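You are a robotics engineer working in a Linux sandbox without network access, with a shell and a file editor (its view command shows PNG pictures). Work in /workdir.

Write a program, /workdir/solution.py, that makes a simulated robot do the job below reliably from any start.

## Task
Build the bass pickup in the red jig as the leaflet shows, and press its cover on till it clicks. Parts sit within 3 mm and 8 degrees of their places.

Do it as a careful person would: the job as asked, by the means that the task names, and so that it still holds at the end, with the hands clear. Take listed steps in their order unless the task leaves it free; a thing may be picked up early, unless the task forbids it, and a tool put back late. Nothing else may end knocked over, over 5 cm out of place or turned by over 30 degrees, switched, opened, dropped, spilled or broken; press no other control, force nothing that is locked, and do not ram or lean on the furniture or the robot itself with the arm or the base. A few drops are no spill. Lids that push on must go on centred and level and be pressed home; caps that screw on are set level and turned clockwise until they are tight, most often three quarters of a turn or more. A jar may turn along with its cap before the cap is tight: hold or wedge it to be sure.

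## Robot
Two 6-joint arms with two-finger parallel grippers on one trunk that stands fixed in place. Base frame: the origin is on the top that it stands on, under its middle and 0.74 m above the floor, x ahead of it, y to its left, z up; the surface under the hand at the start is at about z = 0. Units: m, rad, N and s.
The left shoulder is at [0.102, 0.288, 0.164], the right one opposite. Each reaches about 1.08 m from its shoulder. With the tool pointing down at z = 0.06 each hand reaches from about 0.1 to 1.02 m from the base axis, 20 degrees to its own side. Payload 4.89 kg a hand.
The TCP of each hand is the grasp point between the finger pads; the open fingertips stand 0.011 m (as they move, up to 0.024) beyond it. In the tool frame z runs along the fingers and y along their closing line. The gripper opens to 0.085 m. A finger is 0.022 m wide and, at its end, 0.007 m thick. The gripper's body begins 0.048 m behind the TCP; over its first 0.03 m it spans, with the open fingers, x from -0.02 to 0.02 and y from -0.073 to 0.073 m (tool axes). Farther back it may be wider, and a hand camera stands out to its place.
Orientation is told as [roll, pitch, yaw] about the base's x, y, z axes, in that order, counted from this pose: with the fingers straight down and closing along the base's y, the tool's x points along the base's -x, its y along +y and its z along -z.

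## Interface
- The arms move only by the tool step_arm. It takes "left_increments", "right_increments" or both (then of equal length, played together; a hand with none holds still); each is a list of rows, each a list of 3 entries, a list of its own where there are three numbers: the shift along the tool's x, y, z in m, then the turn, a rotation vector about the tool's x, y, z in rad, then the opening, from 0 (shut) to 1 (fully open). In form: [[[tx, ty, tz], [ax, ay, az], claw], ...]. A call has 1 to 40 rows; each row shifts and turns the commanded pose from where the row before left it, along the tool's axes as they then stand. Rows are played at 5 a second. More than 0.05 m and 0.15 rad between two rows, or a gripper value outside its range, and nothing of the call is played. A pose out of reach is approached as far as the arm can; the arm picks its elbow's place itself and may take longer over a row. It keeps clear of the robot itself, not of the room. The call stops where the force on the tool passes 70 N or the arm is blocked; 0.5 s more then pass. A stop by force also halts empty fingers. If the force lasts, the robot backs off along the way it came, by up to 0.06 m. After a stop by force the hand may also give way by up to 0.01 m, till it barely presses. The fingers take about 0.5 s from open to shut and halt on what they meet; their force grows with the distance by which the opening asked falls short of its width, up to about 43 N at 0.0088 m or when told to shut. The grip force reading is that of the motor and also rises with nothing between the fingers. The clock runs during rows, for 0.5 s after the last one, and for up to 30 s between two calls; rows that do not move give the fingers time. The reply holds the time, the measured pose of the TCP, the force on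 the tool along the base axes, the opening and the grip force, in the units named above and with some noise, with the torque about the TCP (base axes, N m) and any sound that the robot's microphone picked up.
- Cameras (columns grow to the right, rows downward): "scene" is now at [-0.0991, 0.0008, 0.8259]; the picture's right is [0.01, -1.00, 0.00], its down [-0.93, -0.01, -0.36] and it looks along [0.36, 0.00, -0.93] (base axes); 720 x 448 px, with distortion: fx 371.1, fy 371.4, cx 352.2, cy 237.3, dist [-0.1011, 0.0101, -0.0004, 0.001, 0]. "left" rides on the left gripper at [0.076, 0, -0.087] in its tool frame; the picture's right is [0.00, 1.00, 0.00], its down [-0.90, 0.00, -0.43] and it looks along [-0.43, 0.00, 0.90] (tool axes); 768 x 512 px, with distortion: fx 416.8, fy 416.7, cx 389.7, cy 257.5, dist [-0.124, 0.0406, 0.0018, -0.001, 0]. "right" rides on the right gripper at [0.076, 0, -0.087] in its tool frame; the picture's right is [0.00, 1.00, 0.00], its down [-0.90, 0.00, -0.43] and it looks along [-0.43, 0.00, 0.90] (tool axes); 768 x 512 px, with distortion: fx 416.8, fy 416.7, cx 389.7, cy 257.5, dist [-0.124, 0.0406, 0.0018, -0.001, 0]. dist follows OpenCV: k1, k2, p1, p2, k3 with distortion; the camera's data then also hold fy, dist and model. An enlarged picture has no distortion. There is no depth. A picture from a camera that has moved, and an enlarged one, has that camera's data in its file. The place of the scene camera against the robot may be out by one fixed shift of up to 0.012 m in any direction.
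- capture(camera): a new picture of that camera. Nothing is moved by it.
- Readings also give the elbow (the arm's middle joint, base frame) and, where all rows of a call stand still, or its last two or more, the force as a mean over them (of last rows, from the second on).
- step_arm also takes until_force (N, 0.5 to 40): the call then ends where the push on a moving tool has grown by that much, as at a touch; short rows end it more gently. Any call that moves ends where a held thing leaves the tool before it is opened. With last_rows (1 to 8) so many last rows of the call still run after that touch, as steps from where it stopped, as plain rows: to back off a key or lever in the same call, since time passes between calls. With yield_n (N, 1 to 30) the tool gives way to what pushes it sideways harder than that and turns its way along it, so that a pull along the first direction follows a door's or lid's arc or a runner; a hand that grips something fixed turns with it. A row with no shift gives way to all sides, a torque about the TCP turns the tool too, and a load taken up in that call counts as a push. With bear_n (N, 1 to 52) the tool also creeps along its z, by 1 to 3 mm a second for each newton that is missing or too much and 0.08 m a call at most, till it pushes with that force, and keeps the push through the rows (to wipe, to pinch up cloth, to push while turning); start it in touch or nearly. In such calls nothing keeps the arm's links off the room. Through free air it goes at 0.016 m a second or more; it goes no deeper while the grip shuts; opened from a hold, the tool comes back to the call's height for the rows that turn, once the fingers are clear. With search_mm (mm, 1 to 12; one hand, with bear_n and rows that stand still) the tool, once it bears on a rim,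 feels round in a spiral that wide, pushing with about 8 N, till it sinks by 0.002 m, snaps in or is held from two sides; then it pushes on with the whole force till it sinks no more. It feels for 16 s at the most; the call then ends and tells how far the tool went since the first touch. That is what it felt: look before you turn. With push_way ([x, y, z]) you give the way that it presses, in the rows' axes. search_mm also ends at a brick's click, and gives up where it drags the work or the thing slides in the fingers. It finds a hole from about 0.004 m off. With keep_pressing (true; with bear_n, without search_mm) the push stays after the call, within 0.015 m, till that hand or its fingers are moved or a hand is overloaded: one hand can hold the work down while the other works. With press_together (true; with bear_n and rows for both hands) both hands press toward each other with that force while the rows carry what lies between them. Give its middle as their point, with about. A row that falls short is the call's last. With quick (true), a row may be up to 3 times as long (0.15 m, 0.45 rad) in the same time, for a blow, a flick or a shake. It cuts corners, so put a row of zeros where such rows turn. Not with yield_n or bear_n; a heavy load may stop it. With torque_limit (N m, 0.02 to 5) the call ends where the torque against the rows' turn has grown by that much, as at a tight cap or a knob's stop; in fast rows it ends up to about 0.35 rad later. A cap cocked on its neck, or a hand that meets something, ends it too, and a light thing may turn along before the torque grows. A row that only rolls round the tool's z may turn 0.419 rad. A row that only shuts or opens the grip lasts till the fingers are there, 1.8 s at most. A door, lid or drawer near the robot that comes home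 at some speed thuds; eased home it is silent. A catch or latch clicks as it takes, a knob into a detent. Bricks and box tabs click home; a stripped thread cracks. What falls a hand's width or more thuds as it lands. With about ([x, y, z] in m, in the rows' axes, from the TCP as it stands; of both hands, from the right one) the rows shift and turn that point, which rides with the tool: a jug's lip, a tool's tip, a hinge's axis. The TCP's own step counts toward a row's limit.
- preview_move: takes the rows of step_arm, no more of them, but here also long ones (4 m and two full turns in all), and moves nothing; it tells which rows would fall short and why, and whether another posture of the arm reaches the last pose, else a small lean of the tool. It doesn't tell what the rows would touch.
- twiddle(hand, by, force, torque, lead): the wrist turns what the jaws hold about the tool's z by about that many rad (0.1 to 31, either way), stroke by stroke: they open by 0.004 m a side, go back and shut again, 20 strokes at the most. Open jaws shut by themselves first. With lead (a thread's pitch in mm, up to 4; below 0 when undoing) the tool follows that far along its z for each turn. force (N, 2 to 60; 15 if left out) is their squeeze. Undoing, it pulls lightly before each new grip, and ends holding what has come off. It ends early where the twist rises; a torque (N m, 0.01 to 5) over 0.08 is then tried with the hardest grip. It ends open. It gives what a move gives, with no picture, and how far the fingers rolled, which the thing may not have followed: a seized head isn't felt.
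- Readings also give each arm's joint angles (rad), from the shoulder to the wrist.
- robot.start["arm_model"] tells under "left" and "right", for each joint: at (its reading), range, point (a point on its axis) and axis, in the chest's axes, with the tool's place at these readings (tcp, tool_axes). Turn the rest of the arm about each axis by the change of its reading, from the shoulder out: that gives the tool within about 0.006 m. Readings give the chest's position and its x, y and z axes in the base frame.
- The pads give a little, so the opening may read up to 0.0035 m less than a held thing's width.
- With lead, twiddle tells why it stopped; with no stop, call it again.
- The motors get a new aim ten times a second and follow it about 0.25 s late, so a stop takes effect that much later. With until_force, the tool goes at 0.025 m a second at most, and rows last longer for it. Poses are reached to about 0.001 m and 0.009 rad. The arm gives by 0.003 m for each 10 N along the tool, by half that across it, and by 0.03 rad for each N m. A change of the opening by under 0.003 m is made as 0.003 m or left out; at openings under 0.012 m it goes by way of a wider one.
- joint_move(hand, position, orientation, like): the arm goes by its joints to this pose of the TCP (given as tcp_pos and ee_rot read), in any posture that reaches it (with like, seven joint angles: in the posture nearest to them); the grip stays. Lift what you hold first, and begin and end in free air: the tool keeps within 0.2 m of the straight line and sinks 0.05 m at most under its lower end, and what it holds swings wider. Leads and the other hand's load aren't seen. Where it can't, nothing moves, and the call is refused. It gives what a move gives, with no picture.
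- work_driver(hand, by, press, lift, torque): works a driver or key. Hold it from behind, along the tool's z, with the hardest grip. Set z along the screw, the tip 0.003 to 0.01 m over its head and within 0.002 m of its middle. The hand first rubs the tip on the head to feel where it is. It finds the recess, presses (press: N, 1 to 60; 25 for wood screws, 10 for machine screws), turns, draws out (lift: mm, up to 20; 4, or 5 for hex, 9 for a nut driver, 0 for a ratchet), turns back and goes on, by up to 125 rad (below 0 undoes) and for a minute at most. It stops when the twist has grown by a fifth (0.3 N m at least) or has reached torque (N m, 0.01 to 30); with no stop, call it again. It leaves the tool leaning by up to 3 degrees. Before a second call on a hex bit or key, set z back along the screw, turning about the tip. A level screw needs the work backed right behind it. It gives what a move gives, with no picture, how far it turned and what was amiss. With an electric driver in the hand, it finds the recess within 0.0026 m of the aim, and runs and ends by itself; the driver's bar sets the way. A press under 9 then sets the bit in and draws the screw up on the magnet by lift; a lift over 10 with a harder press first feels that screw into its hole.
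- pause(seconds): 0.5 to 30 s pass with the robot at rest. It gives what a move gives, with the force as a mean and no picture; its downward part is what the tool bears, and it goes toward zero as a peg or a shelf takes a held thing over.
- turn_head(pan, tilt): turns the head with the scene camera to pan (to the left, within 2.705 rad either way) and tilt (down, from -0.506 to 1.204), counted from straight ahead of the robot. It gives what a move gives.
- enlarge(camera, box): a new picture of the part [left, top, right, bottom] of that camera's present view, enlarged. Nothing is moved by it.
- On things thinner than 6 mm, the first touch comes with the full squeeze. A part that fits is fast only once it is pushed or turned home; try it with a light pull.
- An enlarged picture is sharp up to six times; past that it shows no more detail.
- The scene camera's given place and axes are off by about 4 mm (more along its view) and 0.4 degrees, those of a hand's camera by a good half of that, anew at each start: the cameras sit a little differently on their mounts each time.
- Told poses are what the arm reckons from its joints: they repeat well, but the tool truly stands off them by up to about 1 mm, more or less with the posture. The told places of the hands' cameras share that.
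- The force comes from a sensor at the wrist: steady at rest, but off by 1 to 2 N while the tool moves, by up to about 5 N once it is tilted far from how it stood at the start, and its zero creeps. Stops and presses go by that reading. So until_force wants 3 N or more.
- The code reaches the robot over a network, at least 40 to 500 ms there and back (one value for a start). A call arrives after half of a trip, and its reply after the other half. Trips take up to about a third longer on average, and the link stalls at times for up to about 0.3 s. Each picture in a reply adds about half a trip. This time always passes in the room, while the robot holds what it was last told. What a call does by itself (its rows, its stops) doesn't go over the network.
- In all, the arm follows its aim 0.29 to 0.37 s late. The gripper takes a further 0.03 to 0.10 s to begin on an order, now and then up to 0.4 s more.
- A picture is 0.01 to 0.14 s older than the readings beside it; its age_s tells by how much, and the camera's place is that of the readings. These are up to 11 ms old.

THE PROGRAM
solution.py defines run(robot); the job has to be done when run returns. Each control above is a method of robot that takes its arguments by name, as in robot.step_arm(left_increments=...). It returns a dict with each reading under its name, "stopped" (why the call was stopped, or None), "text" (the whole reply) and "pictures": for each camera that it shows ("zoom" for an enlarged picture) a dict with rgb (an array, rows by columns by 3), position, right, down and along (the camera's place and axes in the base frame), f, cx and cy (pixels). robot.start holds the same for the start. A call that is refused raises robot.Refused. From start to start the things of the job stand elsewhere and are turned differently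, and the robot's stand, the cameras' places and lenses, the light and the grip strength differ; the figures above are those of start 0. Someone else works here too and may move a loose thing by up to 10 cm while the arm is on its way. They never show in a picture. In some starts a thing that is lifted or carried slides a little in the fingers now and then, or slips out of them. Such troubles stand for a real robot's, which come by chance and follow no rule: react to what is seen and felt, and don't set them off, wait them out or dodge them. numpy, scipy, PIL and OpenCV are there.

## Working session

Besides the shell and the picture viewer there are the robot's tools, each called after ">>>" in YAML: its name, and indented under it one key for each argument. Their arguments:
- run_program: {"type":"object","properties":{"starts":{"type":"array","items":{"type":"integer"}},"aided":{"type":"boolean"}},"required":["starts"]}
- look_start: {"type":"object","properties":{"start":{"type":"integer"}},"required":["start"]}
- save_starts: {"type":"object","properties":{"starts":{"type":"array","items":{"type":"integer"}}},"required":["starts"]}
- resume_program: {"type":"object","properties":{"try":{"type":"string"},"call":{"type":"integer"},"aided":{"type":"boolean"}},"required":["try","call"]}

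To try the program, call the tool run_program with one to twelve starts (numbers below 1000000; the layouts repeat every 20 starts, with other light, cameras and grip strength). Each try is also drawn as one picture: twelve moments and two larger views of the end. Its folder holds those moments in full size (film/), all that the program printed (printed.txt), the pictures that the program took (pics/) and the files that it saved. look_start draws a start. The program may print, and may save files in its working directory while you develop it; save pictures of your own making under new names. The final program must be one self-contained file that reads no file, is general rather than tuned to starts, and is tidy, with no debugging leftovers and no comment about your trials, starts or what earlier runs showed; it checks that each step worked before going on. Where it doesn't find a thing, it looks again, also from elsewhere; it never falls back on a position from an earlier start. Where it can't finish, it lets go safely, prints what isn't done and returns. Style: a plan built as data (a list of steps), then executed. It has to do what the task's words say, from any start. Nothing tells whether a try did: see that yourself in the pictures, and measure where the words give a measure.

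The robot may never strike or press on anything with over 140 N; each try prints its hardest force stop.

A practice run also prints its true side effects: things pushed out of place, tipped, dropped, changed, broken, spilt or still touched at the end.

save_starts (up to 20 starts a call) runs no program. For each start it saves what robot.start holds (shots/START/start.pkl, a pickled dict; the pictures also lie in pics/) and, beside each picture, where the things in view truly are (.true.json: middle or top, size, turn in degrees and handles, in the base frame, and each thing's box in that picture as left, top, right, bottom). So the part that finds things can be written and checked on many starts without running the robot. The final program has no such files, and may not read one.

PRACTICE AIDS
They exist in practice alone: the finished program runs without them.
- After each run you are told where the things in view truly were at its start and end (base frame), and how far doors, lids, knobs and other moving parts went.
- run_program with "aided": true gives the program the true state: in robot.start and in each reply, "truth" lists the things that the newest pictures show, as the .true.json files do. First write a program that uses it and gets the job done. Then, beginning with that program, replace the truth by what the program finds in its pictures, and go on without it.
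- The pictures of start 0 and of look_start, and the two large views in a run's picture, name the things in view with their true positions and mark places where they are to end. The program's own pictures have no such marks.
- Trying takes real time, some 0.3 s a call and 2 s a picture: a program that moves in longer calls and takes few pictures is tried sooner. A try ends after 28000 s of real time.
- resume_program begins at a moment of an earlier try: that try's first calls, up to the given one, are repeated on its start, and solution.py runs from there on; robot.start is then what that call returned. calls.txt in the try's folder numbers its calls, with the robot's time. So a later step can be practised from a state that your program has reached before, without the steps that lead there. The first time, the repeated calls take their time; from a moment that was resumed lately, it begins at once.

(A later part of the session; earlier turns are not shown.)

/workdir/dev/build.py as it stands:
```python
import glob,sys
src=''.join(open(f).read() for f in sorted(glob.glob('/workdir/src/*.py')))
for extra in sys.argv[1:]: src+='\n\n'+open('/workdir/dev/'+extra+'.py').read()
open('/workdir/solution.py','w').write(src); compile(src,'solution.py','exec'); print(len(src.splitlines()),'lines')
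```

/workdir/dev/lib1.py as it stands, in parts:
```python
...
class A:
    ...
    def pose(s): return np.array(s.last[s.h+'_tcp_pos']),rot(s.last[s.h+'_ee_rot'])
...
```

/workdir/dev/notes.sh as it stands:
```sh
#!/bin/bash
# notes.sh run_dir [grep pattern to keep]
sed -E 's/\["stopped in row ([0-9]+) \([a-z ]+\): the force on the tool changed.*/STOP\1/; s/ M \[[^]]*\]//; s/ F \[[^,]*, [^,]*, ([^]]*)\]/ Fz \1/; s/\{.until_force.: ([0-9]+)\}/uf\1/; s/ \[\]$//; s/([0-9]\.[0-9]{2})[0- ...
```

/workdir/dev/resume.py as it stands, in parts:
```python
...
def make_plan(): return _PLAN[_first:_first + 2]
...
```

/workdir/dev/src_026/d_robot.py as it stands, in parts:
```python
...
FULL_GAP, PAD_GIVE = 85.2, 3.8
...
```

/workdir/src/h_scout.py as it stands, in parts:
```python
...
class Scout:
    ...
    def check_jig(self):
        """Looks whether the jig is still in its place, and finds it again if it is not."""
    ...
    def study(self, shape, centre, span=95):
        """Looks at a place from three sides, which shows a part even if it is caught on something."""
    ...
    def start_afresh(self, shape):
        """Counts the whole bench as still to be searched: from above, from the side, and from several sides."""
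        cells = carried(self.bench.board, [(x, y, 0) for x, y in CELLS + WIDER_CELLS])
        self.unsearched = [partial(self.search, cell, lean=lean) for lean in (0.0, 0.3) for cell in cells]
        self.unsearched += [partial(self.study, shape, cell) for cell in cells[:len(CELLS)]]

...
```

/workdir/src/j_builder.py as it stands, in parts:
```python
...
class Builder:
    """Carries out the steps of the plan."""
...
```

```bash
cd /workdir; cat >> dev/mkresume.py <<'E'
if len(sys.argv)>4:
    open('/workdir/dev/resume.py','a').write(f'''
_prepare0 = Builder.prepare
def _late(s):
    _prepare0(s); step = make_plan()[0]
    for a in s.pilot.arms: a.aim = a.pose; a.width = min(a.gap, FULL_GAP)
    s.pilot.working = min(s.pilot.arms, key=lambda a: abs(a.pose[1, 3]))
    s.bench.parts = [p for p in s.bench.parts if p.seated or p.shape is not step.shape or {sys.argv[6:7]!r}]
    s.scout.start_afresh(step.shape); s.scout.check_jig()
    s.scout.study(step.shape, np.array([{sys.argv[4]}, {sys.argv[5]}, 16.0]), 70)
Builder.prepare = _late
''')
E
python3 dev/mkresume.py runs/026_start68 "rear coil" 1 350 -24; python3 dev/build.py hooks resume; sed -n '268,276p' runs/026_start68/calls.txt | cut -c1-100
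```

```text
rear coil onto its pins call 234
1946 lines
268 459.1 s step_arm
269 459.2 s preview_move
270 462.0 s step_arm
271 462.1 s enlarge
272 462.3 s preview_move
273 464.9 s step_arm
274 464.9 s enlarge
275 466.3 s preview_move
276 468.8 s step_arm
```

>>> resume_program:
  try: "026_start68"
  call: 274

```text
start 68: the program ran to its end; ended at 638 s after 84 calls; force stops 0; side effects: none; picture: runs/027_start68/film.png
truly, at the start (base frame, m): brass baseplate middle [0.325, 0.165, 0.027], turned -90.0 degrees; maple spacer middle [0.242, 0.17, 0.02], turned -90.0 degrees; alnico bar middle [0.24, 0.1, 0.02], turned -90.0 degrees; wound coil middle [0.463, -0.218, 0.012], turned -25.0 degrees; pickup cover middle [0.425, 0.093, 0.02], turned -85.0 degrees; pickup leaflet middle [0.575, 0.04, 0.133], turned -90.0 degrees; pickup jig middle [0.33, -0.01, 0.016], turned -90.0 degrees; pickup job board middle [0.33, -0.01, 0.009], turned -90.0 degrees; yellow duster middle [0.432, -0.458, 0.022], its own corners [[0.554, -0.439, 0.021], [0.492, -0.465, 0.0], [0.324, -0.443, 0.002], [0.299, -0.464, 0.025]], 20% lying open
truly, at the end (base frame, m): brass baseplate middle [0.33, -0.011, 0.03], turned -90.0 degrees; maple spacer middle [0.33, -0.05, 0.026], turned -90.0 degrees; maple spacer middle [0.329, 0.03, 0.026], turned -90.0 degrees; alnico bar middle [0.329, -0.01, 0.026], turned -90.0 degrees; wound coil middle [0.342, -0.01, 0.035], turned 90.0 degrees; wound coil middle [0.318, -0.01, 0.035], turned 90.0 degrees; pole piece middle [0.276, -0.28, 0.011], turned -75.0 degrees; pickup cover middle [0.425, 0.093, 0.02], turned -85.0 degrees; yellow duster middle [0.432, -0.458, 0.022], its own corners [[0.554, -0.439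, 0.021], [0.492, -0.465, 0.0], [0.324, -0.443, 0.002], [0.299, -0.464, 0.025]], 20% lying open; orange t-shirt middle [0.479, 0.432, 0.037], its own corners (two of the hem, then the upper outer ends) [[0.488, 0.516, 0.002], [0.505, 0.424, 0.002], [0.378, 0.415, 0.001], [0.553, 0.49, 0.001]], the middle of its top edge [0.416, 0.337, 0.002], 17% lying open
1 setbacks; The pickup is built and its cover has clicked home.
```

```bash
cd /workdir; W=190 dev/notes.sh runs/027_start68 | grep -v "  fit" | head -50; python3 dev/mkresume.py runs/026_start80 "rear coil" 1 293 89; python3 dev/build.py hooks resume
```

```text
  11  477.6 study coil [350. -24.  16.] 70 [1,2,3] 27s [([393.76,-74.19,20.84,90.42,-0.01,-89.99],0.59),([393.76,-74.18,20.85,90.42,-0.01,-89.99],0.59),([393.76,-74.18,20.85,90.42,-0.01,-89.
  11  477.6 ==== STEP rear coil onto its pins
  15  514.5 approach True v4 coil [393.55,-73.93,20.85,90.5,-0.01,-89.99] 0.77 right w12 open24 tilt0 hold[0.0,-28.64,0.0]
  17  517.7   call uf4 z 0.0522 Fz 0.0 gap 0.0236
  20  522.1 take gap 12.1
  25  534.3   call uf3 z 0.0417 Fz -1.4 gap 0.0121 STOP8
  28  539.4 set_down [410.96,-130.71,21.43,-89.78,0.0,-45.84]
  34  549.0 search [ 415. -131.   15.] (125,)  v7
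  34  549.0 approach False v7 coil [415.26,-130.69,15.0,-89.78,0.0,0.0] 0.77 right w23 open35 tilt0 hold[0.0,0.0,24.28]
  38  561.4 approach True v8 coil [404.18,-130.77,15.02,90.96,0.01,0.0] 0.84 right w23 open35 tilt0 hold[0.0,0.0,24.28]
  40  564.8   call uf4 z 0.0417 Fz -0.7 gap 0.0356
  43  569.1   call {} z 0.0714 Fz -0.8 gap 0.0173 ['stopped in row 5 (right hand): the held thing left the tool; the commanded pose is now the measured one']
  43  569.1 take SETBACK the coil slipped out
  43  569.1 fetch SETBACK the coil slipped out
  43  569.1 PRINT rear coil onto its pins: the coil slipped out
  49  576.0 search [ 404. -131.   16.] (110,)  v10
  57  586.1 study coil [ 404. -131.   16.] 70 [11,12,13] 8s [([404.8,-131.24,15.36,91.65,-0.02,0.01],0.73)]
  61  602.3 approach True v14 coil [404.78,-130.84,15.36,91.65,-0.02,0.01] 0.84 right w23 open35 tilt0 hold[0.0,0.0,24.28]
  63  605.7   call uf4 z 0.0426 Fz -0.3 gap 0.0353
  66  610.2 take gap 22.9
  72  616.7   call uf3 z 0.0676 Fz -1.2 gap 0.0229
  73  617.9   call uf8 z 0.0656 Fz -0.9 gap 0.0229
  78  627.0   call uf4 z 0.0642 Fz 0.6 gap 0.0 STOP12
  78  627.0 height_felt 0.31
  82  630.7 is_in_seat True
  84  637.8 PRINT The pickup is built and its cover has clicked home.
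rear coil onto its pins call 310
1946 lines
```

>>> resume_program:
  try: "026_start80"
  call: 331

```text
start 80: the program ran to its end; ended at 743 s after 67 calls; force stops 0; side effects: none; picture: runs/028_start80/film.png
truly, at the start (base frame, m): brass baseplate middle [0.285, 0.233, 0.027], turned -87.0 degrees; maple spacer middle [0.192, 0.27, 0.02], turned -90.0 degrees; alnico bar middle [0.19, 0.2, 0.02], turned -90.0 degrees; wound coil middle [0.402, -0.11, 0.012], turned 89.0 degrees; wound coil middle [0.31, -0.085, 0.015], turned -90.0 degrees; pole piece middle [0.083, -0.05, 0.011], turned -96.0 degrees; pole piece middle [0.045, -0.109, 0.011], turned 96.0 degrees; pole piece middle [0.12, -0.12, 0.011], turned -19.0 degrees; pole piece middle [0.153, 0.01, 0.005], turned 90.0 degrees; pole piece middle [0.231, -0.032, 0.02], turned 38.0 degrees; pole piece middle [0.163, -0.258, 0.011], turned 66.0 degrees; pickup cover middle [0.362, 0.265, 0.02], turned -90.0 degrees; pickup leaflet middle [0.525, 0.14, 0.133], turned -90.0 degrees; orange t-shirt middle [0.429, 0.533, 0.037], its own corners (two of the hem, then the upper outer ends) [[0.438, 0.616, 0.002], [0.455, 0.525, 0.002], [0.327, 0.515, 0.001], [0.503, 0.59, 0.001]], the middle of its top edge [0.365, 0.437, 0.002], 17% lying open; yellow duster middle [0.382, -0.358, 0.022], its own corners [[0.504, -0.339, 0.021], [0.442, -0.364, 0.0], [0.274, -0.342, 0.002], [0.249, -0.364, 0.025]], 20% lying open
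truly, at the end (base frame, m): brass baseplate middle [0.281, 0.09, 0.03], turned -90.0 degrees; maple spacer middle [0.28, 0.05, 0.026], turned -90.0 degrees; maple spacer middle [0.28, 0.13, 0.026], turned -90.0 degrees; wound coil middle [0.269, 0.09, 0.035], turned 90.0 degrees; wound coil middle [0.293, 0.09, 0.035], turned -90.0 degrees; pole piece middle [0.083, -0.05, 0.011], turned -96.0 degrees; pole piece middle [0.045, -0.109, 0.011], turned 96.0 degrees; pole piece middle [0.12, -0.12, 0.011], turned -19.0 degrees; pole piece middle [0.153, 0.01, 0.005], turned 90.0 degrees; pole piece middle [0.231, -0.032, 0.02], turned 38.0 degrees; pole piece middle [0.163, -0.258, 0.011], turned 66.0 degrees; pickup cover middle [0.362, 0.265, 0.02], turned -90.0 degrees; orange t-shirt middle [0.429, 0.533, 0.037], its own corners (two of the hem, then the upper outer ends) [[0.438, 0.616, 0.002], [0.455, 0.525, 0.002], [0.327, 0.515, 0.001], [0.503, 0.59, 0.001]], the middle of its top edge [0.365, 0.437, 0.002], 17% lying open; yellow duster middle [0.382, -0.358, 0.022], its own corners [[0.504, -0.339, 0.021], [0.442, -0.364, 0.0], [0.274, -0.342, 0.002], [0.249, -0.364, 0.025]], 20% lying open
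0 setbacks; The pickup is built and its cover has clicked home.
```

```bash
cd /workdir; cp -r src dev/src_029; cat > dev/short.py <<'E'
STEP_SECONDS = 700
DROP_P = 0.2
E
python3 dev/build.py hooks drops tricks short
```

```text
1966 lines
```

>>> run_program:
  starts: [75,76,77,78,79,81,82,83,84,87,90,92]

```text
start 75: the program ran to its end; ended at 1168 s after 659 calls; force stops 0; side effects: none; picture: runs/029_start75/film.png
truly, at the start (base frame, m): brass baseplate middle [0.424, -0.002, 0.019], turned 100.0 degrees; maple spacer middle [0.242, 0.165, 0.02], turned -90.0 degrees; maple spacer middle [0.242, 0.12, 0.02], turned -90.0 degrees; alnico bar middle [0.24, 0.05, 0.02], turned -90.0 degrees; wound coil middle [0.412, -0.208, 0.015], turned -98.0 degrees; wound coil middle [0.36, -0.235, 0.015], turned -90.0 degrees; pole piece middle [0.138, -0.12, 0.011], turned -94.0 degrees; pole piece middle [0.128, -0.195, 0.011], turned -87.0 degrees; pole piece middle [0.275, -0.364, 0.011], turned -151.0 degrees; pole piece middle [0.168, -0.096, 0.011], turned -174.0 degrees; pole piece middle [0.234, -0.142, 0.02], turned -175.0 degrees; pole piece middle [0.276, -0.284, 0.02], turned -146.0 degrees; pickup cover middle [0.379, 0.118, 0.02], turned -93.0 degrees; yellow duster middle [0.432, -0.508, 0.022], its own corners [[0.554, -0.489, 0.021], [0.492, -0.514, 0.0], [0.324, -0.492, 0.002], [0.299, -0.514, 0.025]], 20% lying open; pickup leaflet middle [0.575, -0.01, 0.133], turned -90.0 degrees; pickup jig middle [0.33, -0.06, 0.016], turned -90.0 degrees
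truly, at the end (base frame, m): brass baseplate middle [0.331, -0.06, 0.03], turned 90.0 degrees; maple spacer middle [0.331, -0.02, 0.026], turned -90.0 degrees; maple spacer middle [0.331, -0.1, 0.026], turned -90.0 degrees; alnico bar middle [0.331, -0.06, 0.026], turned -90.0 degrees; wound coil middle [0.343, -0.06, 0.035], turned -90.0 degrees; wound coil middle [0.319, -0.06, 0.035], turned -90.0 degrees; pole piece middle [0.319, -0.07, 0.034], turned -98.0 degrees; pole piece middle [0.32, -0.088, 0.034], turned -81.0 degrees; pole piece middle [0.343, -0.07, 0.034], turned -174.0 degrees; pole piece middle [0.343, -0.089, 0.034], turned -109.0 degrees; pole piece middle [0.343, -0.051, 0.034], turned -161.0 degrees; pole piece middle [0.32, -0.031, 0.034], turned -167.0 degrees; pole piece middle [0.319, -0.05, 0.034], turned -79.0 degrees; pole piece middle [0.342, -0.031, 0.034], turned -133.0 degrees; pickup cover middle [0.331, -0.06, 0.034], turned -90.0 degrees; yellow duster middle [0.432, -0.508, 0.022], its own corners [[0.554, -0.489, 0.021], [0.492, -0.514, 0.0], [0.324, -0.492, 0.002], [0.299, -0.514, 0.025]], 20% lying open
4 setbacks; The pickup is built and its cover has clicked home.

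start 76: the program ran to its end; ended at 1646 s after 849 calls; force stops 0; side effects: none; picture: runs/029_start76/film.png
truly, at the start (base frame, m): brass baseplate middle [0.325, 0.215, 0.027], turned -90.0 degrees; maple spacer middle [0.242, 0.265, 0.02], turned -90.0 degrees; maple spacer middle [0.242, 0.22, 0.02], turned -90.0 degrees; alnico bar middle [0.24, 0.15, 0.02], turned -90.0 degrees; wound coil middle [0.415, -0.135, 0.015], turned -90.0 degrees; pole piece middle [0.191, -0.046, 0.011], turned 157.0 degrees; pole piece middle [0.209, -0.123, 0.011], turned 10.0 degrees; pole piece middle [0.202, -0.216, 0.005], turned -88.0 degrees; pole piece middle [0.118, -0.085, 0.011], turned 158.0 degrees; pole piece middle [0.145, -0.078, 0.011], turned -70.0 degrees; pole piece middle [0.208, -0.176, 0.011], turned 76.0 degrees; pole piece middle [0.12, -0.178, 0.011], turned 125.0 degrees; pickup cover middle [0.412, 0.215, 0.02], turned -90.0 degrees; pickup leaflet middle [0.572, 0.127, 0.133], turned -87.0 degrees; yellow duster middle [0.432, -0.408, 0.022], its own corners [[0.554, -0.389, 0.021], [0.492, -0.415, 0.0], [0.324, -0.393, 0.002], [0.299, -0.414, 0.025]], 20% lying open; orange t-shirt middle [0.479, 0.482, 0.037], its own corners (two of the hem, then the upper outer ends) [[0.488, 0.566, 0.002], [0.505, 0.474, 0.002], [0.378, 0.465, 0.001], [0.553, 0.54, 0.001]], the middle of its top edge [0.416, 0.387, 0.002], 17% lying open
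truly, at the end (base frame, m): brass baseplate middle [0.331, 0.039, 0.03], turned -90.0 degrees; wound coil middle [0.319, 0.039, 0.035], turned -90.0 degrees; wound coil middle [0.343, 0.039, 0.035], turned -90.0 degrees; pole piece middle [0.343, 0.01, 0.034], turned 166.0 degrees; pole piece middle [0.319, 0.03, 0.034], turned 15.0 degrees; pole piece middle [0.343, 0.049, 0.034], turned -43.0 degrees; pole piece middle [0.343, 0.067, 0.034], turned 74.0 degrees; pole piece middle [0.319, 0.068, 0.034], turned 166.0 degrees; pole piece middle [0.319, 0.048, 0.034], turned -75.0 degrees; pole piece middle [0.319, 0.011, 0.034], turned 74.0 degrees; pole piece middle [0.343, 0.029, 0.034], turned 35.0 degrees; pickup cover middle [0.331, 0.039, 0.034], turned -90.0 degrees; orange t-shirt middle [0.479, 0.482, 0.037], its own corners (two of the hem, then the upper outer ends) [[0.488, 0.566, 0.002], [0.505, 0.474, 0.002], [0.378, 0.465, 0.001], [0.553, 0.54, 0.001]], the middle of its top edge [0.416, 0.387, 0.002], 17% lying open; yellow duster middle [0.432, -0.408, 0.022], its own corners [[0.554, -0.389, 0.021], [0.492, -0.415, 0.0], [0.324, -0.393, 0.002], [0.299, -0.414, 0.025]], 20% lying open
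8 setbacks; The pickup is built and its cover has clicked home.

start 77: the program ran to its end; ended at 869 s after 544 calls; force stops 0; side effects: none; picture: runs/029_start77/film.png
truly, at the start (base frame, m): brass baseplate middle [0.325, 0.215, 0.027], turned -90.0 degrees; maple spacer middle [0.242, 0.265, 0.02], turned -90.0 degrees; maple spacer middle [0.242, 0.22, 0.02], turned -90.0 degrees; alnico bar middle [0.24, 0.15, 0.02], turned -90.0 degrees; wound coil middle [0.417, -0.063, 0.015], turned 80.0 degrees; wound coil middle [0.353, -0.174, 0.015], turned -137.0 degrees; pole piece middle [0.275, -0.249, 0.011], turned -179.0 degrees; pole piece middle [0.138, -0.187, 0.011], turned -99.0 degrees; pickup cover middle [0.412, 0.215, 0.02], turned -90.0 degrees; pickup leaflet middle [0.573, 0.111, 0.133], turned -88.0 degrees; orange t-shirt middle [0.479, 0.482, 0.037], its own corners (two of the hem, then the upper outer ends) [[0.488, 0.566, 0.002], [0.505, 0.474, 0.002], [0.378, 0.465, 0.001], [0.553, 0.54, 0.001]], the middle of its top edge [0.416, 0.387, 0.002], 17% lying open; yellow duster middle [0.432, -0.408, 0.022], its own corners [[0.554, -0.389, 0.021], [0.492, -0.415, 0.0], [0.324, -0.393, 0.002], [0.299, -0.414, 0.025]], 20% lying open
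truly, at the end (base frame, m): brass baseplate middle [0.331, 0.039, 0.03], turned -90.0 degrees; wound coil middle [0.343, 0.039, 0.035], turned 89.0 degrees; wound coil middle [0.318, 0.039, 0.035], turned -90.0 degrees; pole piece middle [0.318, 0.03, 0.034], turned -80.0 degrees; pole piece middle [0.342, 0.03, 0.034], turned 15.0 degrees; pole piece middle [0.318, 0.011, 0.034], turned -133.0 degrees; pole piece middle [0.343, 0.01, 0.034], turned -166.0 degrees; pole piece middle [0.318, 0.049, 0.034], turned 134.0 degrees; pole piece middle [0.344, 0.068, 0.034], turned -45.0 degrees; pole piece middle [0.343, 0.049, 0.034], turned -73.0 degrees; pole piece middle [0.319, 0.068, 0.034], turned -106.0 degrees; pickup cover middle [0.331, 0.039, 0.034], turned -90.0 degrees; orange t-shirt middle [0.479, 0.482, 0.037], its own corners (two of the hem, then the upper outer ends) [[0.488, 0.566, 0.002], [0.505, 0.474, 0.002], [0.378, 0.465, 0.001], [0.553, 0.54, 0.001]], the middle of its top edge [0.416, 0.387, 0.002], 17% lying open; yellow duster middle [0.432, -0.408, 0.022], its own corners [[0.554, -0.389, 0.021], [0.492, -0.415, 0.0], [0.324, -0.393, 0.002], [0.299, -0.414, 0.025]], 20% lying open
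2 setbacks; The pickup is built and its cover has clicked home.

start 78: the program ran to its end; ended at 1037 s after 578 calls; force stops 0; side effects: none; picture: runs/029_start78/film.png
truly, at the start (base frame, m): brass baseplate middle [0.325, 0.165, 0.027], turned -90.0 degrees; maple spacer middle [0.242, 0.215, 0.02], turned -90.0 degrees; maple spacer middle [0.242, 0.17, 0.02], turned -90.0 degrees; alnico bar middle [0.24, 0.1, 0.02], turned -90.0 degrees; wound coil middle [0.424, -0.097, 0.015], turned 116.0 degrees; wound coil middle [0.389, -0.224, 0.015], turned -112.0 degrees; pickup cover middle [0.408, 0.178, 0.02], turned -94.0 degrees; pickup leaflet middle [0.573, 0.031, 0.133], turned -91.0 degrees; yellow duster middle [0.432, -0.458, 0.022], its own corners [[0.554, -0.439, 0.021], [0.492, -0.464, 0.0], [0.324, -0.442, 0.002], [0.299, -0.464, 0.025]], 20% lying open; pickup jig middle [0.33, -0.01, 0.016], turned -90.0 degrees; pickup job board middle [0.33, -0.01, 0.009], turned -90.0 degrees; orange t-shirt middle [0.479, 0.433, 0.037], its own corners (two of the hem, then the upper outer ends) [[0.488, 0.516, 0.002], [0.505, 0.425, 0.002], [0.377, 0.415, 0.001], [0.553, 0.49, 0.001]], the middle of its top edge [0.415, 0.337, 0.002], 17% lying open
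truly, at the end (base frame, m): brass baseplate middle [0.33, -0.01, 0.03], turned -90.0 degrees; maple spacer middle [0.33, 0.03, 0.026], turned -90.0 degrees; maple spacer middle [0.317, -0.004, 0.029], turned -78.0 degrees; alnico bar middle [0.24, 0.1, 0.02], turned -90.0 degrees; wound coil middle [0.424, -0.097, 0.015], turned 116.0 degrees; wound coil middle [0.389, -0.224, 0.015], turned -112.0 degrees; pole piece middle [0.27, -0.293, 0.011], turned -12.0 degrees; pole piece middle [0.278, -0.241, 0.02], turned 77.0 degrees; pickup cover middle [0.408, 0.178, 0.02], turned -94.0 degrees; yellow duster middle [0.432, -0.458, 0.022], its own corners [[0.554, -0.439, 0.021], [0.492, -0.464, 0.0], [0.324, -0.442, 0.002], [0.299, -0.464, 0.025]], 20% lying open; orange t-shirt middle [0.479, 0.433, 0.037], its own corners (two of the hem, then the upper outer ends) [[0.488, 0.516, 0.002], [0.505, 0.425, 0.002], [0.377, 0.415, 0.001], [0.553, 0.49, 0.001]], the middle of its top edge [0.415, 0.337, 0.002], 17% lying open
5 setbacks; Giving up: all attempts have failed.
6 setbacks; Not done: right spacer onto its pins; alnico bar between the ribs; fro

start 79: the program ran to its end; ended at 1903 s after 1102 calls; force stops 0; side effects: none; picture: runs/029_start79/film.png
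truly, at the start (base frame, m): brass baseplate middle [0.275, 0.165, 0.027], turned -90.0 degrees; maple spacer middle [0.192, 0.215, 0.02], turned -90.0 degrees; maple spacer middle [0.192, 0.17, 0.02], turned -90.0 degrees; alnico bar middle [0.19, 0.1, 0.02], turned -90.0 degrees; wound coil middle [0.422, -0.203, 0.012], turned -5.0 degrees; wound coil middle [0.309, -0.148, 0.015], turned -108.0 degrees; pickup cover middle [0.362, 0.165, 0.02], turned -90.0 degrees; pickup leaflet middle [0.543, 0.074, 0.133], turned -94.0 degrees; yellow duster middle [0.382, -0.458, 0.022], its own corners [[0.504, -0.439, 0.021], [0.442, -0.465, 0.0], [0.274, -0.443, 0.002], [0.249, -0.464, 0.025]], 20% lying open
truly, at the end (base frame, m): brass baseplate middle [0.281, -0.01, 0.03], turned -90.0 degrees; wound coil middle [0.293, -0.01, 0.035], turned 90.0 degrees; wound coil middle [0.269, -0.011, 0.035], turned -90.0 degrees; pole piece middle [0.281, -0.029, 0.046], turned 0.0 degrees; pickup cover middle [0.362, 0.165, 0.02], turned -90.0 degrees; orange t-shirt middle [0.429, 0.432, 0.037], its own corners (two of the hem, then the upper outer ends) [[0.438, 0.516, 0.002], [0.455, 0.424, 0.002], [0.328, 0.415, 0.001], [0.503, 0.49, 0.001]], the middle of its top edge [0.366, 0.337, 0.002], 17% lying open; yellow duster middle [0.382, -0.458, 0.022], its own corners [[0.504, -0.439, 0.021], [0.442, -0.465, 0.0], [0.274, -0.443, 0.002], [0.249, -0.464, 0.025]], 20% lying open
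20 setbacks; Giving up: all attempts have failed.
21 setbacks; Not done: pole piece 4 into the rear coil; cover on till it clicks

start 81: the program ran to its end; ended at 2067 s after 970 calls; force stops 0; side effects: none; picture: runs/029_start81/film.png
truly, at the start (base frame, m): brass baseplate middle [0.325, 0.215, 0.027], turned -90.0 degrees; maple spacer middle [0.242, 0.265, 0.02], turned -90.0 degrees; maple spacer middle [0.242, 0.22, 0.02], turned -90.0 degrees; alnico bar middle [0.24, 0.15, 0.02], turned -90.0 degrees; wound coil middle [0.415, -0.135, 0.015], turned -90.0 degrees; wound coil middle [0.36, -0.135, 0.015], turned -90.0 degrees; pole piece middle [0.226, -0.116, 0.02], turned 126.0 degrees; pole piece middle [0.127, -0.09, 0.011], turned -104.0 degrees; pole piece middle [0.129, -0.212, 0.011], turned -69.0 degrees; pole piece middle [0.23, -0.212, 0.02], turned -74.0 degrees; pole piece middle [0.17, -0.106, 0.011], turned -175.0 degrees; pole piece middle [0.224, -0.036, 0.02], turned 24.0 degrees; pole piece middle [0.199, -0.282, 0.011], turned -81.0 degrees; pickup cover middle [0.412, 0.215, 0.02], turned -90.0 degrees; pickup leaflet middle [0.568, 0.071, 0.133], turned -90.0 degrees; yellow duster middle [0.432, -0.408, 0.022], its own corners [[0.554, -0.389, 0.021], [0.492, -0.415, 0.0], [0.324, -0.393, 0.002], [0.299, -0.414, 0.025]], 20% lying open
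truly, at the end (base frame, m): brass baseplate middle [0.33, 0.04, 0.03], turned -90.0 degrees; wound coil middle [0.342, 0.04, 0.035], turned -90.0 degrees; wound coil middle [0.319, 0.04, 0.035], turned -90.0 degrees; pole piece middle [0.318, 0.012, 0.034], turned 132.0 degrees; pole piece middle [0.318, 0.031, 0.034], turned -32.0 degrees; pole piece middle [0.319, 0.05, 0.034], turned -77.0 degrees; pole piece middle [0.343, 0.03, 0.034], turned -73.0 degrees; pole piece middle [0.343, 0.068, 0.034], turned -165.0 degrees; pole piece middle [0.342, 0.049, 0.034], turned -84.0 degrees; pole piece middle [0.342, 0.011, 0.034], turned -30.0 degrees; pole piece middle [0.319, 0.068, 0.034], turned 137.0 degrees; pickup cover middle [0.33, 0.04, 0.034], turned -91.0 degrees; orange t-shirt middle [0.479, 0.482, 0.037], its own corners (two of the hem, then the upper outer ends) [[0.488, 0.566, 0.002], [0.505, 0.474, 0.002], [0.378, 0.465, 0.001], [0.553, 0.54, 0.001]], the middle of its top edge [0.416, 0.387, 0.002], 17% lying open; yellow duster middle [0.432, -0.408, 0.022], its own corners [[0.554, -0.389, 0.021], [0.492, -0.415, 0.0], [0.324, -0.393, 0.002], [0.299, -0.414, 0.025]], 20% lying open
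14 setbacks; The pickup is built and its cover has clicked home.

start 82: the program ran to its end; ended at 1404 s after 775 calls; force stops 0; side effects: none; picture: runs/029_start82/film.png
truly, at the start (base frame, m): brass baseplate middle [0.325, 0.215, 0.027], turned -90.0 degrees; maple spacer middle [0.242, 0.265, 0.02], turned -90.0 degrees; maple spacer middle [0.242, 0.22, 0.02], turned -90.0 degrees; alnico bar middle [0.24, 0.15, 0.02], turned -90.0 degrees; wound coil middle [0.435, -0.093, 0.015], turned 71.0 degrees; wound coil middle [0.372, -0.173, 0.015], turned 74.0 degrees; pickup cover middle [0.412, 0.215, 0.02], turned -90.0 degrees; pickup leaflet middle [0.575, 0.09, 0.133], turned -90.0 degrees; yellow duster middle [0.432, -0.408, 0.022], its own corners [[0.554, -0.389, 0.021], [0.492, -0.415, 0.0], [0.324, -0.393, 0.002], [0.299, -0.414, 0.025]], 20% lying open; pickup jig middle [0.33, 0.04, 0.016], turned -90.0 degrees; pickup job board middle [0.33, 0.04, 0.009], turned -90.0 degrees; orange t-shirt middle [0.479, 0.482, 0.037], its own corners (two of the hem, then the upper outer ends) [[0.488, 0.566, 0.002], [0.505, 0.474, 0.002], [0.378, 0.465, 0.001], [0.553, 0.54, 0.001]], the middle of its top edge [0.416, 0.387, 0.002], 17% lying open
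truly, at the end (base frame, m): brass baseplate middle [0.331, 0.039, 0.03], turned -90.0 degrees; wound coil middle [0.319, 0.039, 0.035], turned 90.0 degrees; wound coil middle [0.343, 0.038, 0.035], turned 90.0 degrees; pole piece middle [0.343, 0.067, 0.034], turned 146.0 degrees; pole piece middle [0.319, 0.029, 0.034], turned -26.0 degrees; pole piece middle [0.343, 0.048, 0.034], turned 57.0 degrees; pole piece middle [0.343, 0.029, 0.034], turned 106.0 degrees; pole piece middle [0.319, 0.01, 0.034], turned 79.0 degrees; pole piece middle [0.318, 0.067, 0.034], turned 132.0 degrees; pole piece middle [0.319, 0.049, 0.034], turned -55.0 degrees; pole piece middle [0.343, 0.01, 0.034], turned 123.0 degrees; pickup cover middle [0.331, 0.039, 0.034], turned -90.0 degrees; orange t-shirt middle [0.479, 0.482, 0.037], its own corners (two of the hem, then the upper outer ends) [[0.488, 0.566, 0.002], [0.505, 0.474, 0.002], [0.378, 0.465, 0.001], [0.553, 0.54, 0.001]], the middle of its top edge [0.416, 0.387, 0.002], 17% lying open; yellow duster middle [0.432, -0.408, 0.022], its own corners [[0.554, -0.389, 0.021], [0.492, -0.415, 0.0], [0.324, -0.393, 0.002], [0.299, -0.414, 0.025]], 20% lying open
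7 setbacks; The pickup is built and its cover has clicked home.

start 83: the program ran to its end; ended at 2591 s after 1387 calls; force stops 0; side effects: none; picture: runs/029_start83/film.png
truly, at the start (base frame, m): brass baseplate middle [0.275, 0.115, 0.027], turned -90.0 degrees; maple spacer middle [0.192, 0.165, 0.02], turned -90.0 degrees; maple spacer middle [0.192, 0.12, 0.02], turned -90.0 degrees; alnico bar middle [0.19, 0.05, 0.02], turned -90.0 degrees; wound coil middle [0.365, -0.235, 0.015], turned -90.0 degrees; wound coil middle [0.31, -0.235, 0.015], turned -90.0 degrees; pole piece middle [0.137, -0.241, 0.005], turned 104.0 degrees; pole piece middle [0.144, -0.263, 0.005], turned -89.0 degrees; pickup cover middle [0.362, 0.115, 0.02], turned -90.0 degrees; pickup leaflet middle [0.528, -0.006, 0.133], turned -92.0 degrees; yellow duster middle [0.382, -0.508, 0.022], its own corners [[0.504, -0.489, 0.021], [0.442, -0.514, 0.0], [0.274, -0.492, 0.002], [0.249, -0.514, 0.025]], 20% lying open; pickup jig middle [0.28, -0.06, 0.016], turned -90.0 degrees; pickup job board middle [0.28, -0.06, 0.009], turned -90.0 degrees
truly, at the end (base frame, m): brass baseplate middle [0.28, -0.06, 0.03], turned -90.0 degrees; wound coil middle [0.293, -0.061, 0.035], turned -90.0 degrees; wound coil middle [0.269, -0.06, 0.035], turned -89.0 degrees; pole piece middle [0.3, -0.178, 0.014], turned 90.0 degrees; pickup cover middle [0.362, 0.115, 0.02], turned -90.0 degrees; yellow duster middle [0.382, -0.508, 0.022], its own corners [[0.504, -0.489, 0.021], [0.442, -0.514, 0.0], [0.274, -0.492, 0.002], [0.249, -0.514, 0.025]], 20% lying open; orange t-shirt middle [0.429, 0.383, 0.037], its own corners (two of the hem, then the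 upper outer ends) [[0.438, 0.466, 0.002], [0.455, 0.375, 0.002], [0.327, 0.365, 0.001], [0.503, 0.44, 0.001]], the middle of its top edge [0.365, 0.287, 0.002], 17% lying open
6 setbacks; Giving up: all attempts have failed.
7 setbacks; Not done: pole piece 4 into the rear coil; cover on till it clicks

start 84: the program ran to its end; ended at 1476 s after 747 calls; force stops 0; side effects: none; picture: runs/029_start84/film.png
truly, at the start (base frame, m): brass baseplate middle [0.325, 0.215, 0.027], turned -90.0 degrees; maple spacer middle [0.242, 0.265, 0.02], turned -90.0 degrees; maple spacer middle [0.242, 0.22, 0.02], turned -90.0 degrees; alnico bar middle [0.24, 0.15, 0.02], turned -90.0 degrees; wound coil middle [0.458, -0.18, 0.011], turned -103.0 degrees; wound coil middle [0.36, -0.135, 0.015], turned -90.0 degrees; pole piece middle [0.153, 0.001, 0.011], turned -35.0 degrees; pole piece middle [0.242, 0.01, 0.02], turned 59.0 degrees; pole piece middle [0.249, -0.255, 0.011], turned 161.0 degrees; pole piece middle [0.222, -0.27, 0.011], turned -12.0 degrees; pickup cover middle [0.412, 0.215, 0.02], turned -90.0 degrees; pickup leaflet middle [0.593, 0.172, 0.133], turned -91.0 degrees; yellow duster middle [0.432, -0.408, 0.022], its own corners [[0.554, -0.389, 0.021], [0.492, -0.414, 0.0], [0.324, -0.392, 0.002], [0.299, -0.414, 0.025]], 20% lying open; pickup jig middle [0.33, 0.04, 0.016], turned -90.0 degrees; pickup job board middle [0.33, 0.04, 0.009], turned -90.0 degrees; orange t-shirt middle [0.479, 0.483, 0.037], its own corners (two of the hem, then the upper outer ends) [[0.488, 0.566, 0.002], [0.505, 0.475, 0.002], [0.377, 0.465, 0.001], [0.553, 0.54, 0.001]], the middle of its top edge [0.415, 0.387, 0.002], 17% lying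 open
truly, at the end (base frame, m): brass baseplate middle [0.331, 0.039, 0.03], turned -90.0 degrees; wound coil middle [0.344, 0.039, 0.035], turned -90.0 degrees; wound coil middle [0.319, 0.04, 0.035], turned -90.0 degrees; pole piece middle [0.32, 0.011, 0.034], turned -41.0 degrees; pole piece middle [0.319, 0.049, 0.034], turned 60.0 degrees; pole piece middle [0.319, 0.068, 0.034], turned 88.0 degrees; pole piece middle [0.343, 0.029, 0.034], turned -149.0 degrees; pole piece middle [0.32, 0.03, 0.034], turned 180.0 degrees; pole piece middle [0.343, 0.048, 0.034], turned -46.0 degrees; pole piece middle [0.344, 0.01, 0.034], turned 31.0 degrees; pole piece middle [0.343, 0.067, 0.034], turned -152.0 degrees; pickup cover middle [0.331, 0.039, 0.034], turned -91.0 degrees; orange t-shirt middle [0.479, 0.483, 0.037], its own corners (two of the hem, then the upper outer ends) [[0.488, 0.566, 0.002], [0.505, 0.475, 0.002], [0.377, 0.465, 0.001], [0.553, 0.54, 0.001]], the middle of its top edge [0.415, 0.387, 0.002], 17% lying open; yellow duster middle [0.432, -0.408, 0.022], its own corners [[0.554, -0.389, 0.021], [0.492, -0.414, 0.0], [0.324, -0.392, 0.002], [0.299, -0.414, 0.025]], 20% lying open
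4 setbacks; The pickup is built and its cover has clicked home.

start 87: the program ran to its end; ended at 1544 s after 763 calls; force stops 0; side effects: none; picture: runs/029_start87/film.png
truly, at the start (base frame, m): brass baseplate middle [0.225, 0.265, 0.027], turned -90.0 degrees; alnico bar middle [0.14, 0.2, 0.02], turned -90.0 degrees; wound coil middle [0.353, -0.118, 0.014], turned 1.0 degrees; wound coil middle [0.258, -0.129, 0.015], turned 89.0 degrees; pole piece middle [0.117, -0.181, 0.005], turned 180.0 degrees; pole piece middle [0.152, -0.182, 0.005], turned -180.0 degrees; pickup cover middle [0.312, 0.249, 0.02], turned -114.0 degrees; orange t-shirt middle [0.379, 0.533, 0.037], its own corners (two of the hem, then the upper outer ends) [[0.388, 0.616, 0.002], [0.405, 0.525, 0.002], [0.277, 0.515, 0.001], [0.453, 0.59, 0.001]], the middle of its top edge [0.315, 0.437, 0.002], 17% lying open; pickup leaflet middle [0.479, 0.176, 0.133], turned -92.0 degrees; yellow duster middle [0.332, -0.358, 0.022], its own corners [[0.454, -0.339, 0.021], [0.392, -0.364, 0.0], [0.224, -0.342, 0.002], [0.199, -0.364, 0.025]], 20% lying open
truly, at the end (base frame, m): brass baseplate middle [0.231, 0.089, 0.03], turned -90.0 degrees; wound coil middle [0.243, 0.089, 0.035], turned 90.0 degrees; wound coil middle [0.22, 0.089, 0.035], turned 90.0 degrees; pole piece middle [0.219, 0.117, 0.034], turned -26.0 degrees; pole piece middle [0.244, 0.08, 0.034], turned 31.0 degrees; pole piece middle [0.22, 0.08, 0.034], turned -148.0 degrees; pole piece middle [0.243, 0.061, 0.034], turned 136.0 degrees; pole piece middle [0.243, 0.117, 0.034], turned 16.0 degrees; pole piece middle [0.243, 0.098, 0.034], turned -74.0 degrees; pole piece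 middle [0.22, 0.098, 0.034], turned -60.0 degrees; pole piece middle [0.22, 0.061, 0.034], turned 75.0 degrees; pickup cover middle [0.231, 0.089, 0.034], turned -89.0 degrees; orange t-shirt middle [0.379, 0.533, 0.037], its own corners (two of the hem, then the upper outer ends) [[0.388, 0.616, 0.002], [0.405, 0.525, 0.002], [0.277, 0.515, 0.001], [0.453, 0.59, 0.001]], the middle of its top edge [0.315, 0.437, 0.002], 17% lying open; yellow duster middle [0.332, -0.358, 0.022], its own corners [[0.454, -0.339, 0.021], [0.392, -0.364, 0.0], [0.224, -0.342, 0.002], [0.199, -0.364, 0.025]], 20% lying open; pickup leaflet middle [0.479, 0.176, 0.133], turned -92.0 degrees
4 setbacks; The pickup is built and its cover has clicked home.

start 90: the program ran to its end; ended at 2180 s after 1130 calls; force stops 0; side effects: none; picture: runs/029_start90/film.png
truly, at the start (base frame, m): brass baseplate middle [0.322, 0.16, 0.024], turned 175.0 degrees; maple spacer middle [0.242, 0.265, 0.02], turned -90.0 degrees; maple spacer middle [0.242, 0.22, 0.02], turned -90.0 degrees; alnico bar middle [0.24, 0.15, 0.02], turned -90.0 degrees; wound coil middle [0.415, -0.135, 0.015], turned -90.0 degrees; wound coil middle [0.332, -0.134, 0.015], turned -86.0 degrees; pickup cover middle [0.412, 0.215, 0.02], turned -90.0 degrees; pickup leaflet middle [0.58, 0.141, 0.133], turned -93.0 degrees; yellow duster middle [0.432, -0.408, 0.022], its own corners [[0.554, -0.389, 0.021], [0.492, -0.415, 0.0], [0.324, -0.393, 0.002], [0.299, -0.414, 0.025]], 20% lying open; pickup jig middle [0.33, 0.04, 0.016], turned -90.0 degrees; orange t-shirt middle [0.479, 0.482, 0.037], its own corners (two of the hem, then the upper outer ends) [[0.488, 0.566, 0.002], [0.505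, 0.474, 0.002], [0.378, 0.465, 0.001], [0.553, 0.54, 0.001]], the middle of its top edge [0.416, 0.387, 0.002], 17% lying open; pickup job board middle [0.33, 0.04, 0.009], turned -90.0 degrees
truly, at the end (base frame, m): brass baseplate middle [0.329, 0.039, 0.03], turned 90.0 degrees; wound coil middle [0.317, 0.039, 0.035], turned -89.0 degrees; wound coil middle [0.341, 0.039, 0.035], turned -90.0 degrees; pickup cover middle [0.412, 0.215, 0.02], turned -90.0 degrees; orange t-shirt middle [0.479, 0.482, 0.037], its own corners (two of the hem, then the upper outer ends) [[0.488, 0.566, 0.002], [0.505, 0.474, 0.002], [0.378, 0.465, 0.001], [0.553, 0.54, 0.001]], the middle of its top edge [0.416, 0.387, 0.002], 17% lying open; yellow duster middle [0.432, -0.408, 0.022], its own corners [[0.554, -0.389, 0.021], [0.492, -0.415, 0.0], [0.324, -0.393, 0.002], [0.299, -0.414, 0.025]], 20% lying open
8 setbacks; Giving up: all attempts have failed.
9 setbacks; Not done: pole piece 4 into the rear coil; cover on till it clicks

start 92: the program ran to its end; ended at 1461 s after 825 calls; force stops 0; side effects: none; picture: runs/029_start92/film.png
truly, at the start (base frame, m): brass baseplate middle [0.325, 0.215, 0.027], turned -90.0 degrees; maple spacer middle [0.242, 0.265, 0.02], turned -90.0 degrees; maple spacer middle [0.242, 0.22, 0.02], turned -90.0 degrees; alnico bar middle [0.24, 0.15, 0.02], turned -90.0 degrees; wound coil middle [0.436, -0.168, 0.015], turned -156.0 degrees; wound coil middle [0.384, -0.108, 0.015], turned -176.0 degrees; pickup cover middle [0.414, 0.2, 0.02], turned 93.0 degrees; pickup leaflet middle [0.576, 0.098, 0.133], turned -90.0 degrees; yellow duster middle [0.432, -0.408, 0.022], its own corners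 [[0.554, -0.389, 0.021], [0.492, -0.415, 0.0], [0.324, -0.393, 0.002], [0.299, -0.414, 0.025]], 20% lying open; orange t-shirt middle [0.479, 0.482, 0.037], its own corners (two of the hem, then the upper outer ends) [[0.488, 0.566, 0.002], [0.505, 0.474, 0.002], [0.378, 0.465, 0.001], [0.553, 0.54, 0.001]], the middle of its top edge [0.416, 0.387, 0.002], 17% lying open; pickup jig middle [0.33, 0.04, 0.016], turned -90.0 degrees
truly, at the end (base frame, m): brass baseplate middle [0.331, 0.039, 0.03], turned -90.0 degrees; wound coil middle [0.319, 0.038, 0.035], turned -90.0 degrees; wound coil middle [0.343, 0.038, 0.035], turned -90.0 degrees; pole piece middle [0.343, 0.01, 0.034], turned -135.0 degrees; pole piece middle [0.343, 0.066, 0.034], turned 163.0 degrees; pole piece middle [0.319, 0.029, 0.034], turned -15.0 degrees; pole piece middle [0.343, 0.029, 0.034], turned 41.0 degrees; pole piece middle [0.319, 0.048, 0.034], turned -76.0 degrees; pole piece middle [0.319, 0.067, 0.034], turned -89.0 degrees; pole piece middle [0.318, 0.01, 0.034], turned 83.0 degrees; pole piece middle [0.343, 0.048, 0.034], turned 146.0 degrees; pickup cover middle [0.331, 0.039, 0.034], turned 90.0 degrees; orange t-shirt middle [0.479, 0.482, 0.037], its own corners (two of the hem, then the upper outer ends) [[0.488, 0.566, 0.002], [0.505, 0.474, 0.002], [0.378, 0.465, 0.001], [0.553, 0.54, 0.001]], the middle of its top edge [0.416, 0.387, 0.002], 17% lying open; yellow duster middle [0.432, -0.408, 0.022], its own corners [[0.554, -0.389, 0.021], [0.492, -0.415, 0.0], [0.324, -0.393, 0.002], [0.299, -0.414, 0.025]], 20% lying open
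8 setbacks; The pickup is built and its cover has clicked home.
```

```bash
cd /workdir; cat > dev/last.sh <<'E'
#!/bin/bash
W=${W:-170} dev/notes.sh $1 | tac | sed '/==== STEP/q' | tac | grep -v "  fit\|call\|lean\|PREVIEW\|SETBACK\|95 \[[0-9,]*\] [0-9]*s$"
E
chmod +x dev/last.sh; for s in 78 79; do echo == $s; dev/last.sh runs/029_start$s | head -22; done
```

```text
== 78
 183  323.4 ==== STEP right spacer onto its pins
 187  330.0 approach True v41 spacer [278.59,124.58,12.02,176.63,0.0,-0.01] 0.82 left w10 open22 tilt0 hold[0.0,0.0,22.35]
 192  338.0 take gap 9.6
 194  340.1 INJECT drop spacer [317.91,29.49,68.48,178.99,-0.11,-0.17]
 196  342.9 PRINT right spacer onto its pins: the spacer slipped out
 202  348.3 search [325.   4.  16.] (110,)  v43
 210  359.3 study spacer [325.   4.  16.] 70 [44,45,46] 13s [([318.41,-3.64,28.66,11.95,-0.18,69.93],0.79),([318.41,-3.64,28.65,11.94,-0.16,69.95],0.79)]
 210  359.3 push_out [318.41,-3.64,28.65,11.94,-0.16,69.95]
 212  376.4 search [318.  -4.  29.] (50,)  v47
 212  376.4 push_out [318.45,-3.86,28.65,12.01,-0.16,69.94]
 214  379.9 search [318.  -4.  29.] (50,)  v48
 214  379.9 push_out [318.44,-3.86,28.66,12.01,-0.18,69.92]
 216  383.6 search [318.  -4.  29.] (50,)  v49
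 216  383.6 push_out [318.46,-3.87,28.66,12.01,-0.18,69.91]
 218  387.2 search [318.  -4.  29.] (50,)  v50
 433  738.3 study spacer [142. 161.  16.] 95 [115,116,117] 10s [([237.03,170.63,12.36,-0.17,-0.59,-89.42],0.66),([236.29,215.21,13.17,0.56,0.77,-86.47],0.62)]
 433  738.3 push_out [237.03,170.63,12.36,-0.17,-0.59,-89.42]
 436  753.2 search [237. 171.  12.] (50,)  v118
 436  753.2 push_out [236.19,215.16,13.17,0.35,0.77,-86.47]
 438  757.3 search [236. 215.  13.] (50,)  v119
 438  757.3 push_out [236.2,215.7,13.17,0.19,0.77,-86.47]
 440  760.6 search [236. 216.  13.] (50,)  v120
== 79
 693 1209.6 ==== STEP pole piece 4 into the rear coil
 806 1410.3 search [182.  86.  20.] (125,)  v179
 806 1410.3 approach False v179 pole piece [182.42,86.08,19.99,-0.0,0.0,-0.0] 0.48 left w9.5 open21.5 tilt0 hold[0.0,0.0,24.15]
 862 1493.8 search [ 250. -176.   29.] (125,)  v197
 862 1493.8 approach False v197 pole piece [249.52,-175.71,29.0,-0.0,0.0,-0.0] 0.57 right w9.5 open21.5 tilt0 hold[0.0,0.0,24.15]
1014 1749.0 PRINT pole piece 4 into the rear coil: no pole piece is in sight
1021 1762.8 search [ 112. -296.   16.] (110,)  v250
1021 1762.8 PRINT pole piece 4 into the rear coil: no pole piece is in sight
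1028 1774.9 search [ 135. -257.   16.] (110,)  v252
1028 1774.9 PRINT pole piece 4 into the rear coil: no pole piece is in sight
1035 1786.1 search [ 135. -210.   16.] (110,)  v254
1035 1786.1 PRINT pole piece 4 into the rear coil: no pole piece is in sight
1042 1796.9 search [ 135. -164.   16.] (110,)  v256
1042 1796.9 PRINT pole piece 4 into the rear coil: no pole piece is in sight
1049 1807.2 search [ 135. -118.   16.] (110,)  v258
1049 1807.2 PRINT pole piece 4 into the rear coil: no pole piece is in sight
1056 1817.1 search [135. -72.  16.] (110,)  v260
1056 1817.1 PRINT pole piece 4 into the rear coil: no pole piece is in sight
1063 1826.3 search [135. -26.  16.] (110,)  v262
1063 1826.3 PRINT pole piece 4 into the rear coil: no pole piece is in sight
1070 1842.9 search [135.  19.  16.] (110,)  v264
1079 1864.5 search [188.  76.  20.] (125,)  v266
```

```bash
cd /workdir; for s in 83 90; do echo == $s; W=120 dev/notes.sh runs/029_start$s | grep -A3 "INJECT.*pole" | grep "INJECT\|study" | tail -7; dev/last.sh runs/029_start$s | head -16; done
```

```text
== 83
 333  572.7 INJECT drop pole piece [147.82,-102.77,70.08,0.33,-0.04,-0.16]
 361  617.2 INJECT drop pole piece [269.6,-67.8,71.88,0.1,0.0,0.0]
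 601 1100.5 INJECT drop pole piece [277.24,-254.16,93.18,17.41,0.09,-0.15]
 966 1800.7 ==== STEP pole piece 4 into the rear coil
 972 1830.1 approach True v206 pole piece [301.14,-178.86,13.69,-173.82,90.0,-173.33] 0.87 right w22 open34 tilt0 hold[-19.98,0.0,0.0]
 977 1837.7 take gap 21.9
 983 1846.0 set_down [300.06,-178.92,13.75,-0.18,90.0,0.0]
 989 1852.5 study pole piece [ 300. -179.   14.] 20 [208,209,210] 1s [([300.37,-179.19,13.87,-0.06,89.99,-0.0],0.79)]
 992 1874.6 approach True v211 pole piece [300.3,-179.29,13.87,-0.02,89.99,-0.0] 0.85 right w22 open34 tilt0 hold[-19.98,0.0,0.0]
 997 1882.1 take gap 21.9
1003 1890.2 set_down [300.06,-178.92,13.75,-0.18,90.0,0.0]
1009 1896.7 study pole piece [ 300. -179.   14.] 20 [213,214,215] 1s [([300.53,-179.26,13.87,0.12,90.0,0.0],0.72)]
1012 1918.9 approach True v216 pole piece [300.45,-179.04,13.87,0.05,90.0,0.06] 0.84 right w22 open34 tilt0 hold[-19.98,0.0,0.0]
1017 1926.3 take gap 21.9
1023 1934.2 set_down [300.06,-178.92,13.75,-0.18,90.0,0.0]
1029 1940.7 study pole piece [ 300. -179.   14.] 20 [218,219,220] 1s [([300.69,-178.44,13.81,-0.27,90.0,-0.0],0.78)]
1032 1962.5 approach True v221 pole piece [300.8,-178.48,13.81,-0.02,90.0,0.04] 0.84 right w22 open34 tilt0 hold[-19.98,0.0,0.0]
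1037 1969.9 take gap 21.9
1043 1977.9 set_down [300.06,-178.92,13.75,-0.18,90.0,0.0]
== 90
 631 1247.9 INJECT trick pole piece [343.56,65.42,58.64,-140.69,-89.9,-131.78]
 675 1339.8 INJECT drop pole piece [334.87,62.33,77.55,43.03,89.94,-0.0]
 640 1262.1 ==== STEP pole piece 4 into the rear coil
 644 1271.8 height_felt 5.3
 647 1279.5 height_felt 5.4
 650 1287.2 height_felt 5.3
 652 1291.0 PRINT pole piece 4 into the rear coil: the pole piece is not home
 658 1299.4 search [341.  66.  16.] (110,)  v132
 666 1312.4 study pole piece [332.  59.  52.] 20 [133,134,135] 4s [([334.71,61.85,46.03,43.05,89.99,-0.0],0.81),([334.71,61.85,46.03,43.05,89.99,0.0],0.81)]
 670 1330.6 approach True v136 pole piece [334.79,62.08,46.03,42.96,89.99,-0.02] 0.80 right w9.5 open21.5 tilt46 hold[-20.87,0.0,15.66]
 675 1339.8 INJECT drop pole piece [334.87,62.33,77.55,43.03,89.94,-0.0]
 677 1342.7 PRINT pole piece 4 into the rear coil: the pole piece slipped out
 682 1349.0 search [333.  61.  16.] (110,)  v138
 691 1363.6 study pole piece [333.  61.  16.] 70 [139,140,141] 6s
 713 1408.9 study pole piece [348.  71.  52.] 20 [146,147,148] 3s [([340.2,73.52,48.35,-8.07,37.51,0.0],0.47)]
 720 1427.6 search [340.  74.  48.] (125,)  v150
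 720 1427.6 approach False v150 pole piece [340.2,74.38,48.35,-7.52,37.51,-0.0] 0.46 left w9.5 open17.5 tilt26 hold[-4.8,0.0,23.67]
 728 1440.6 study pole piece [347.  72.  52.] 20 [151,152,153] 4s
```

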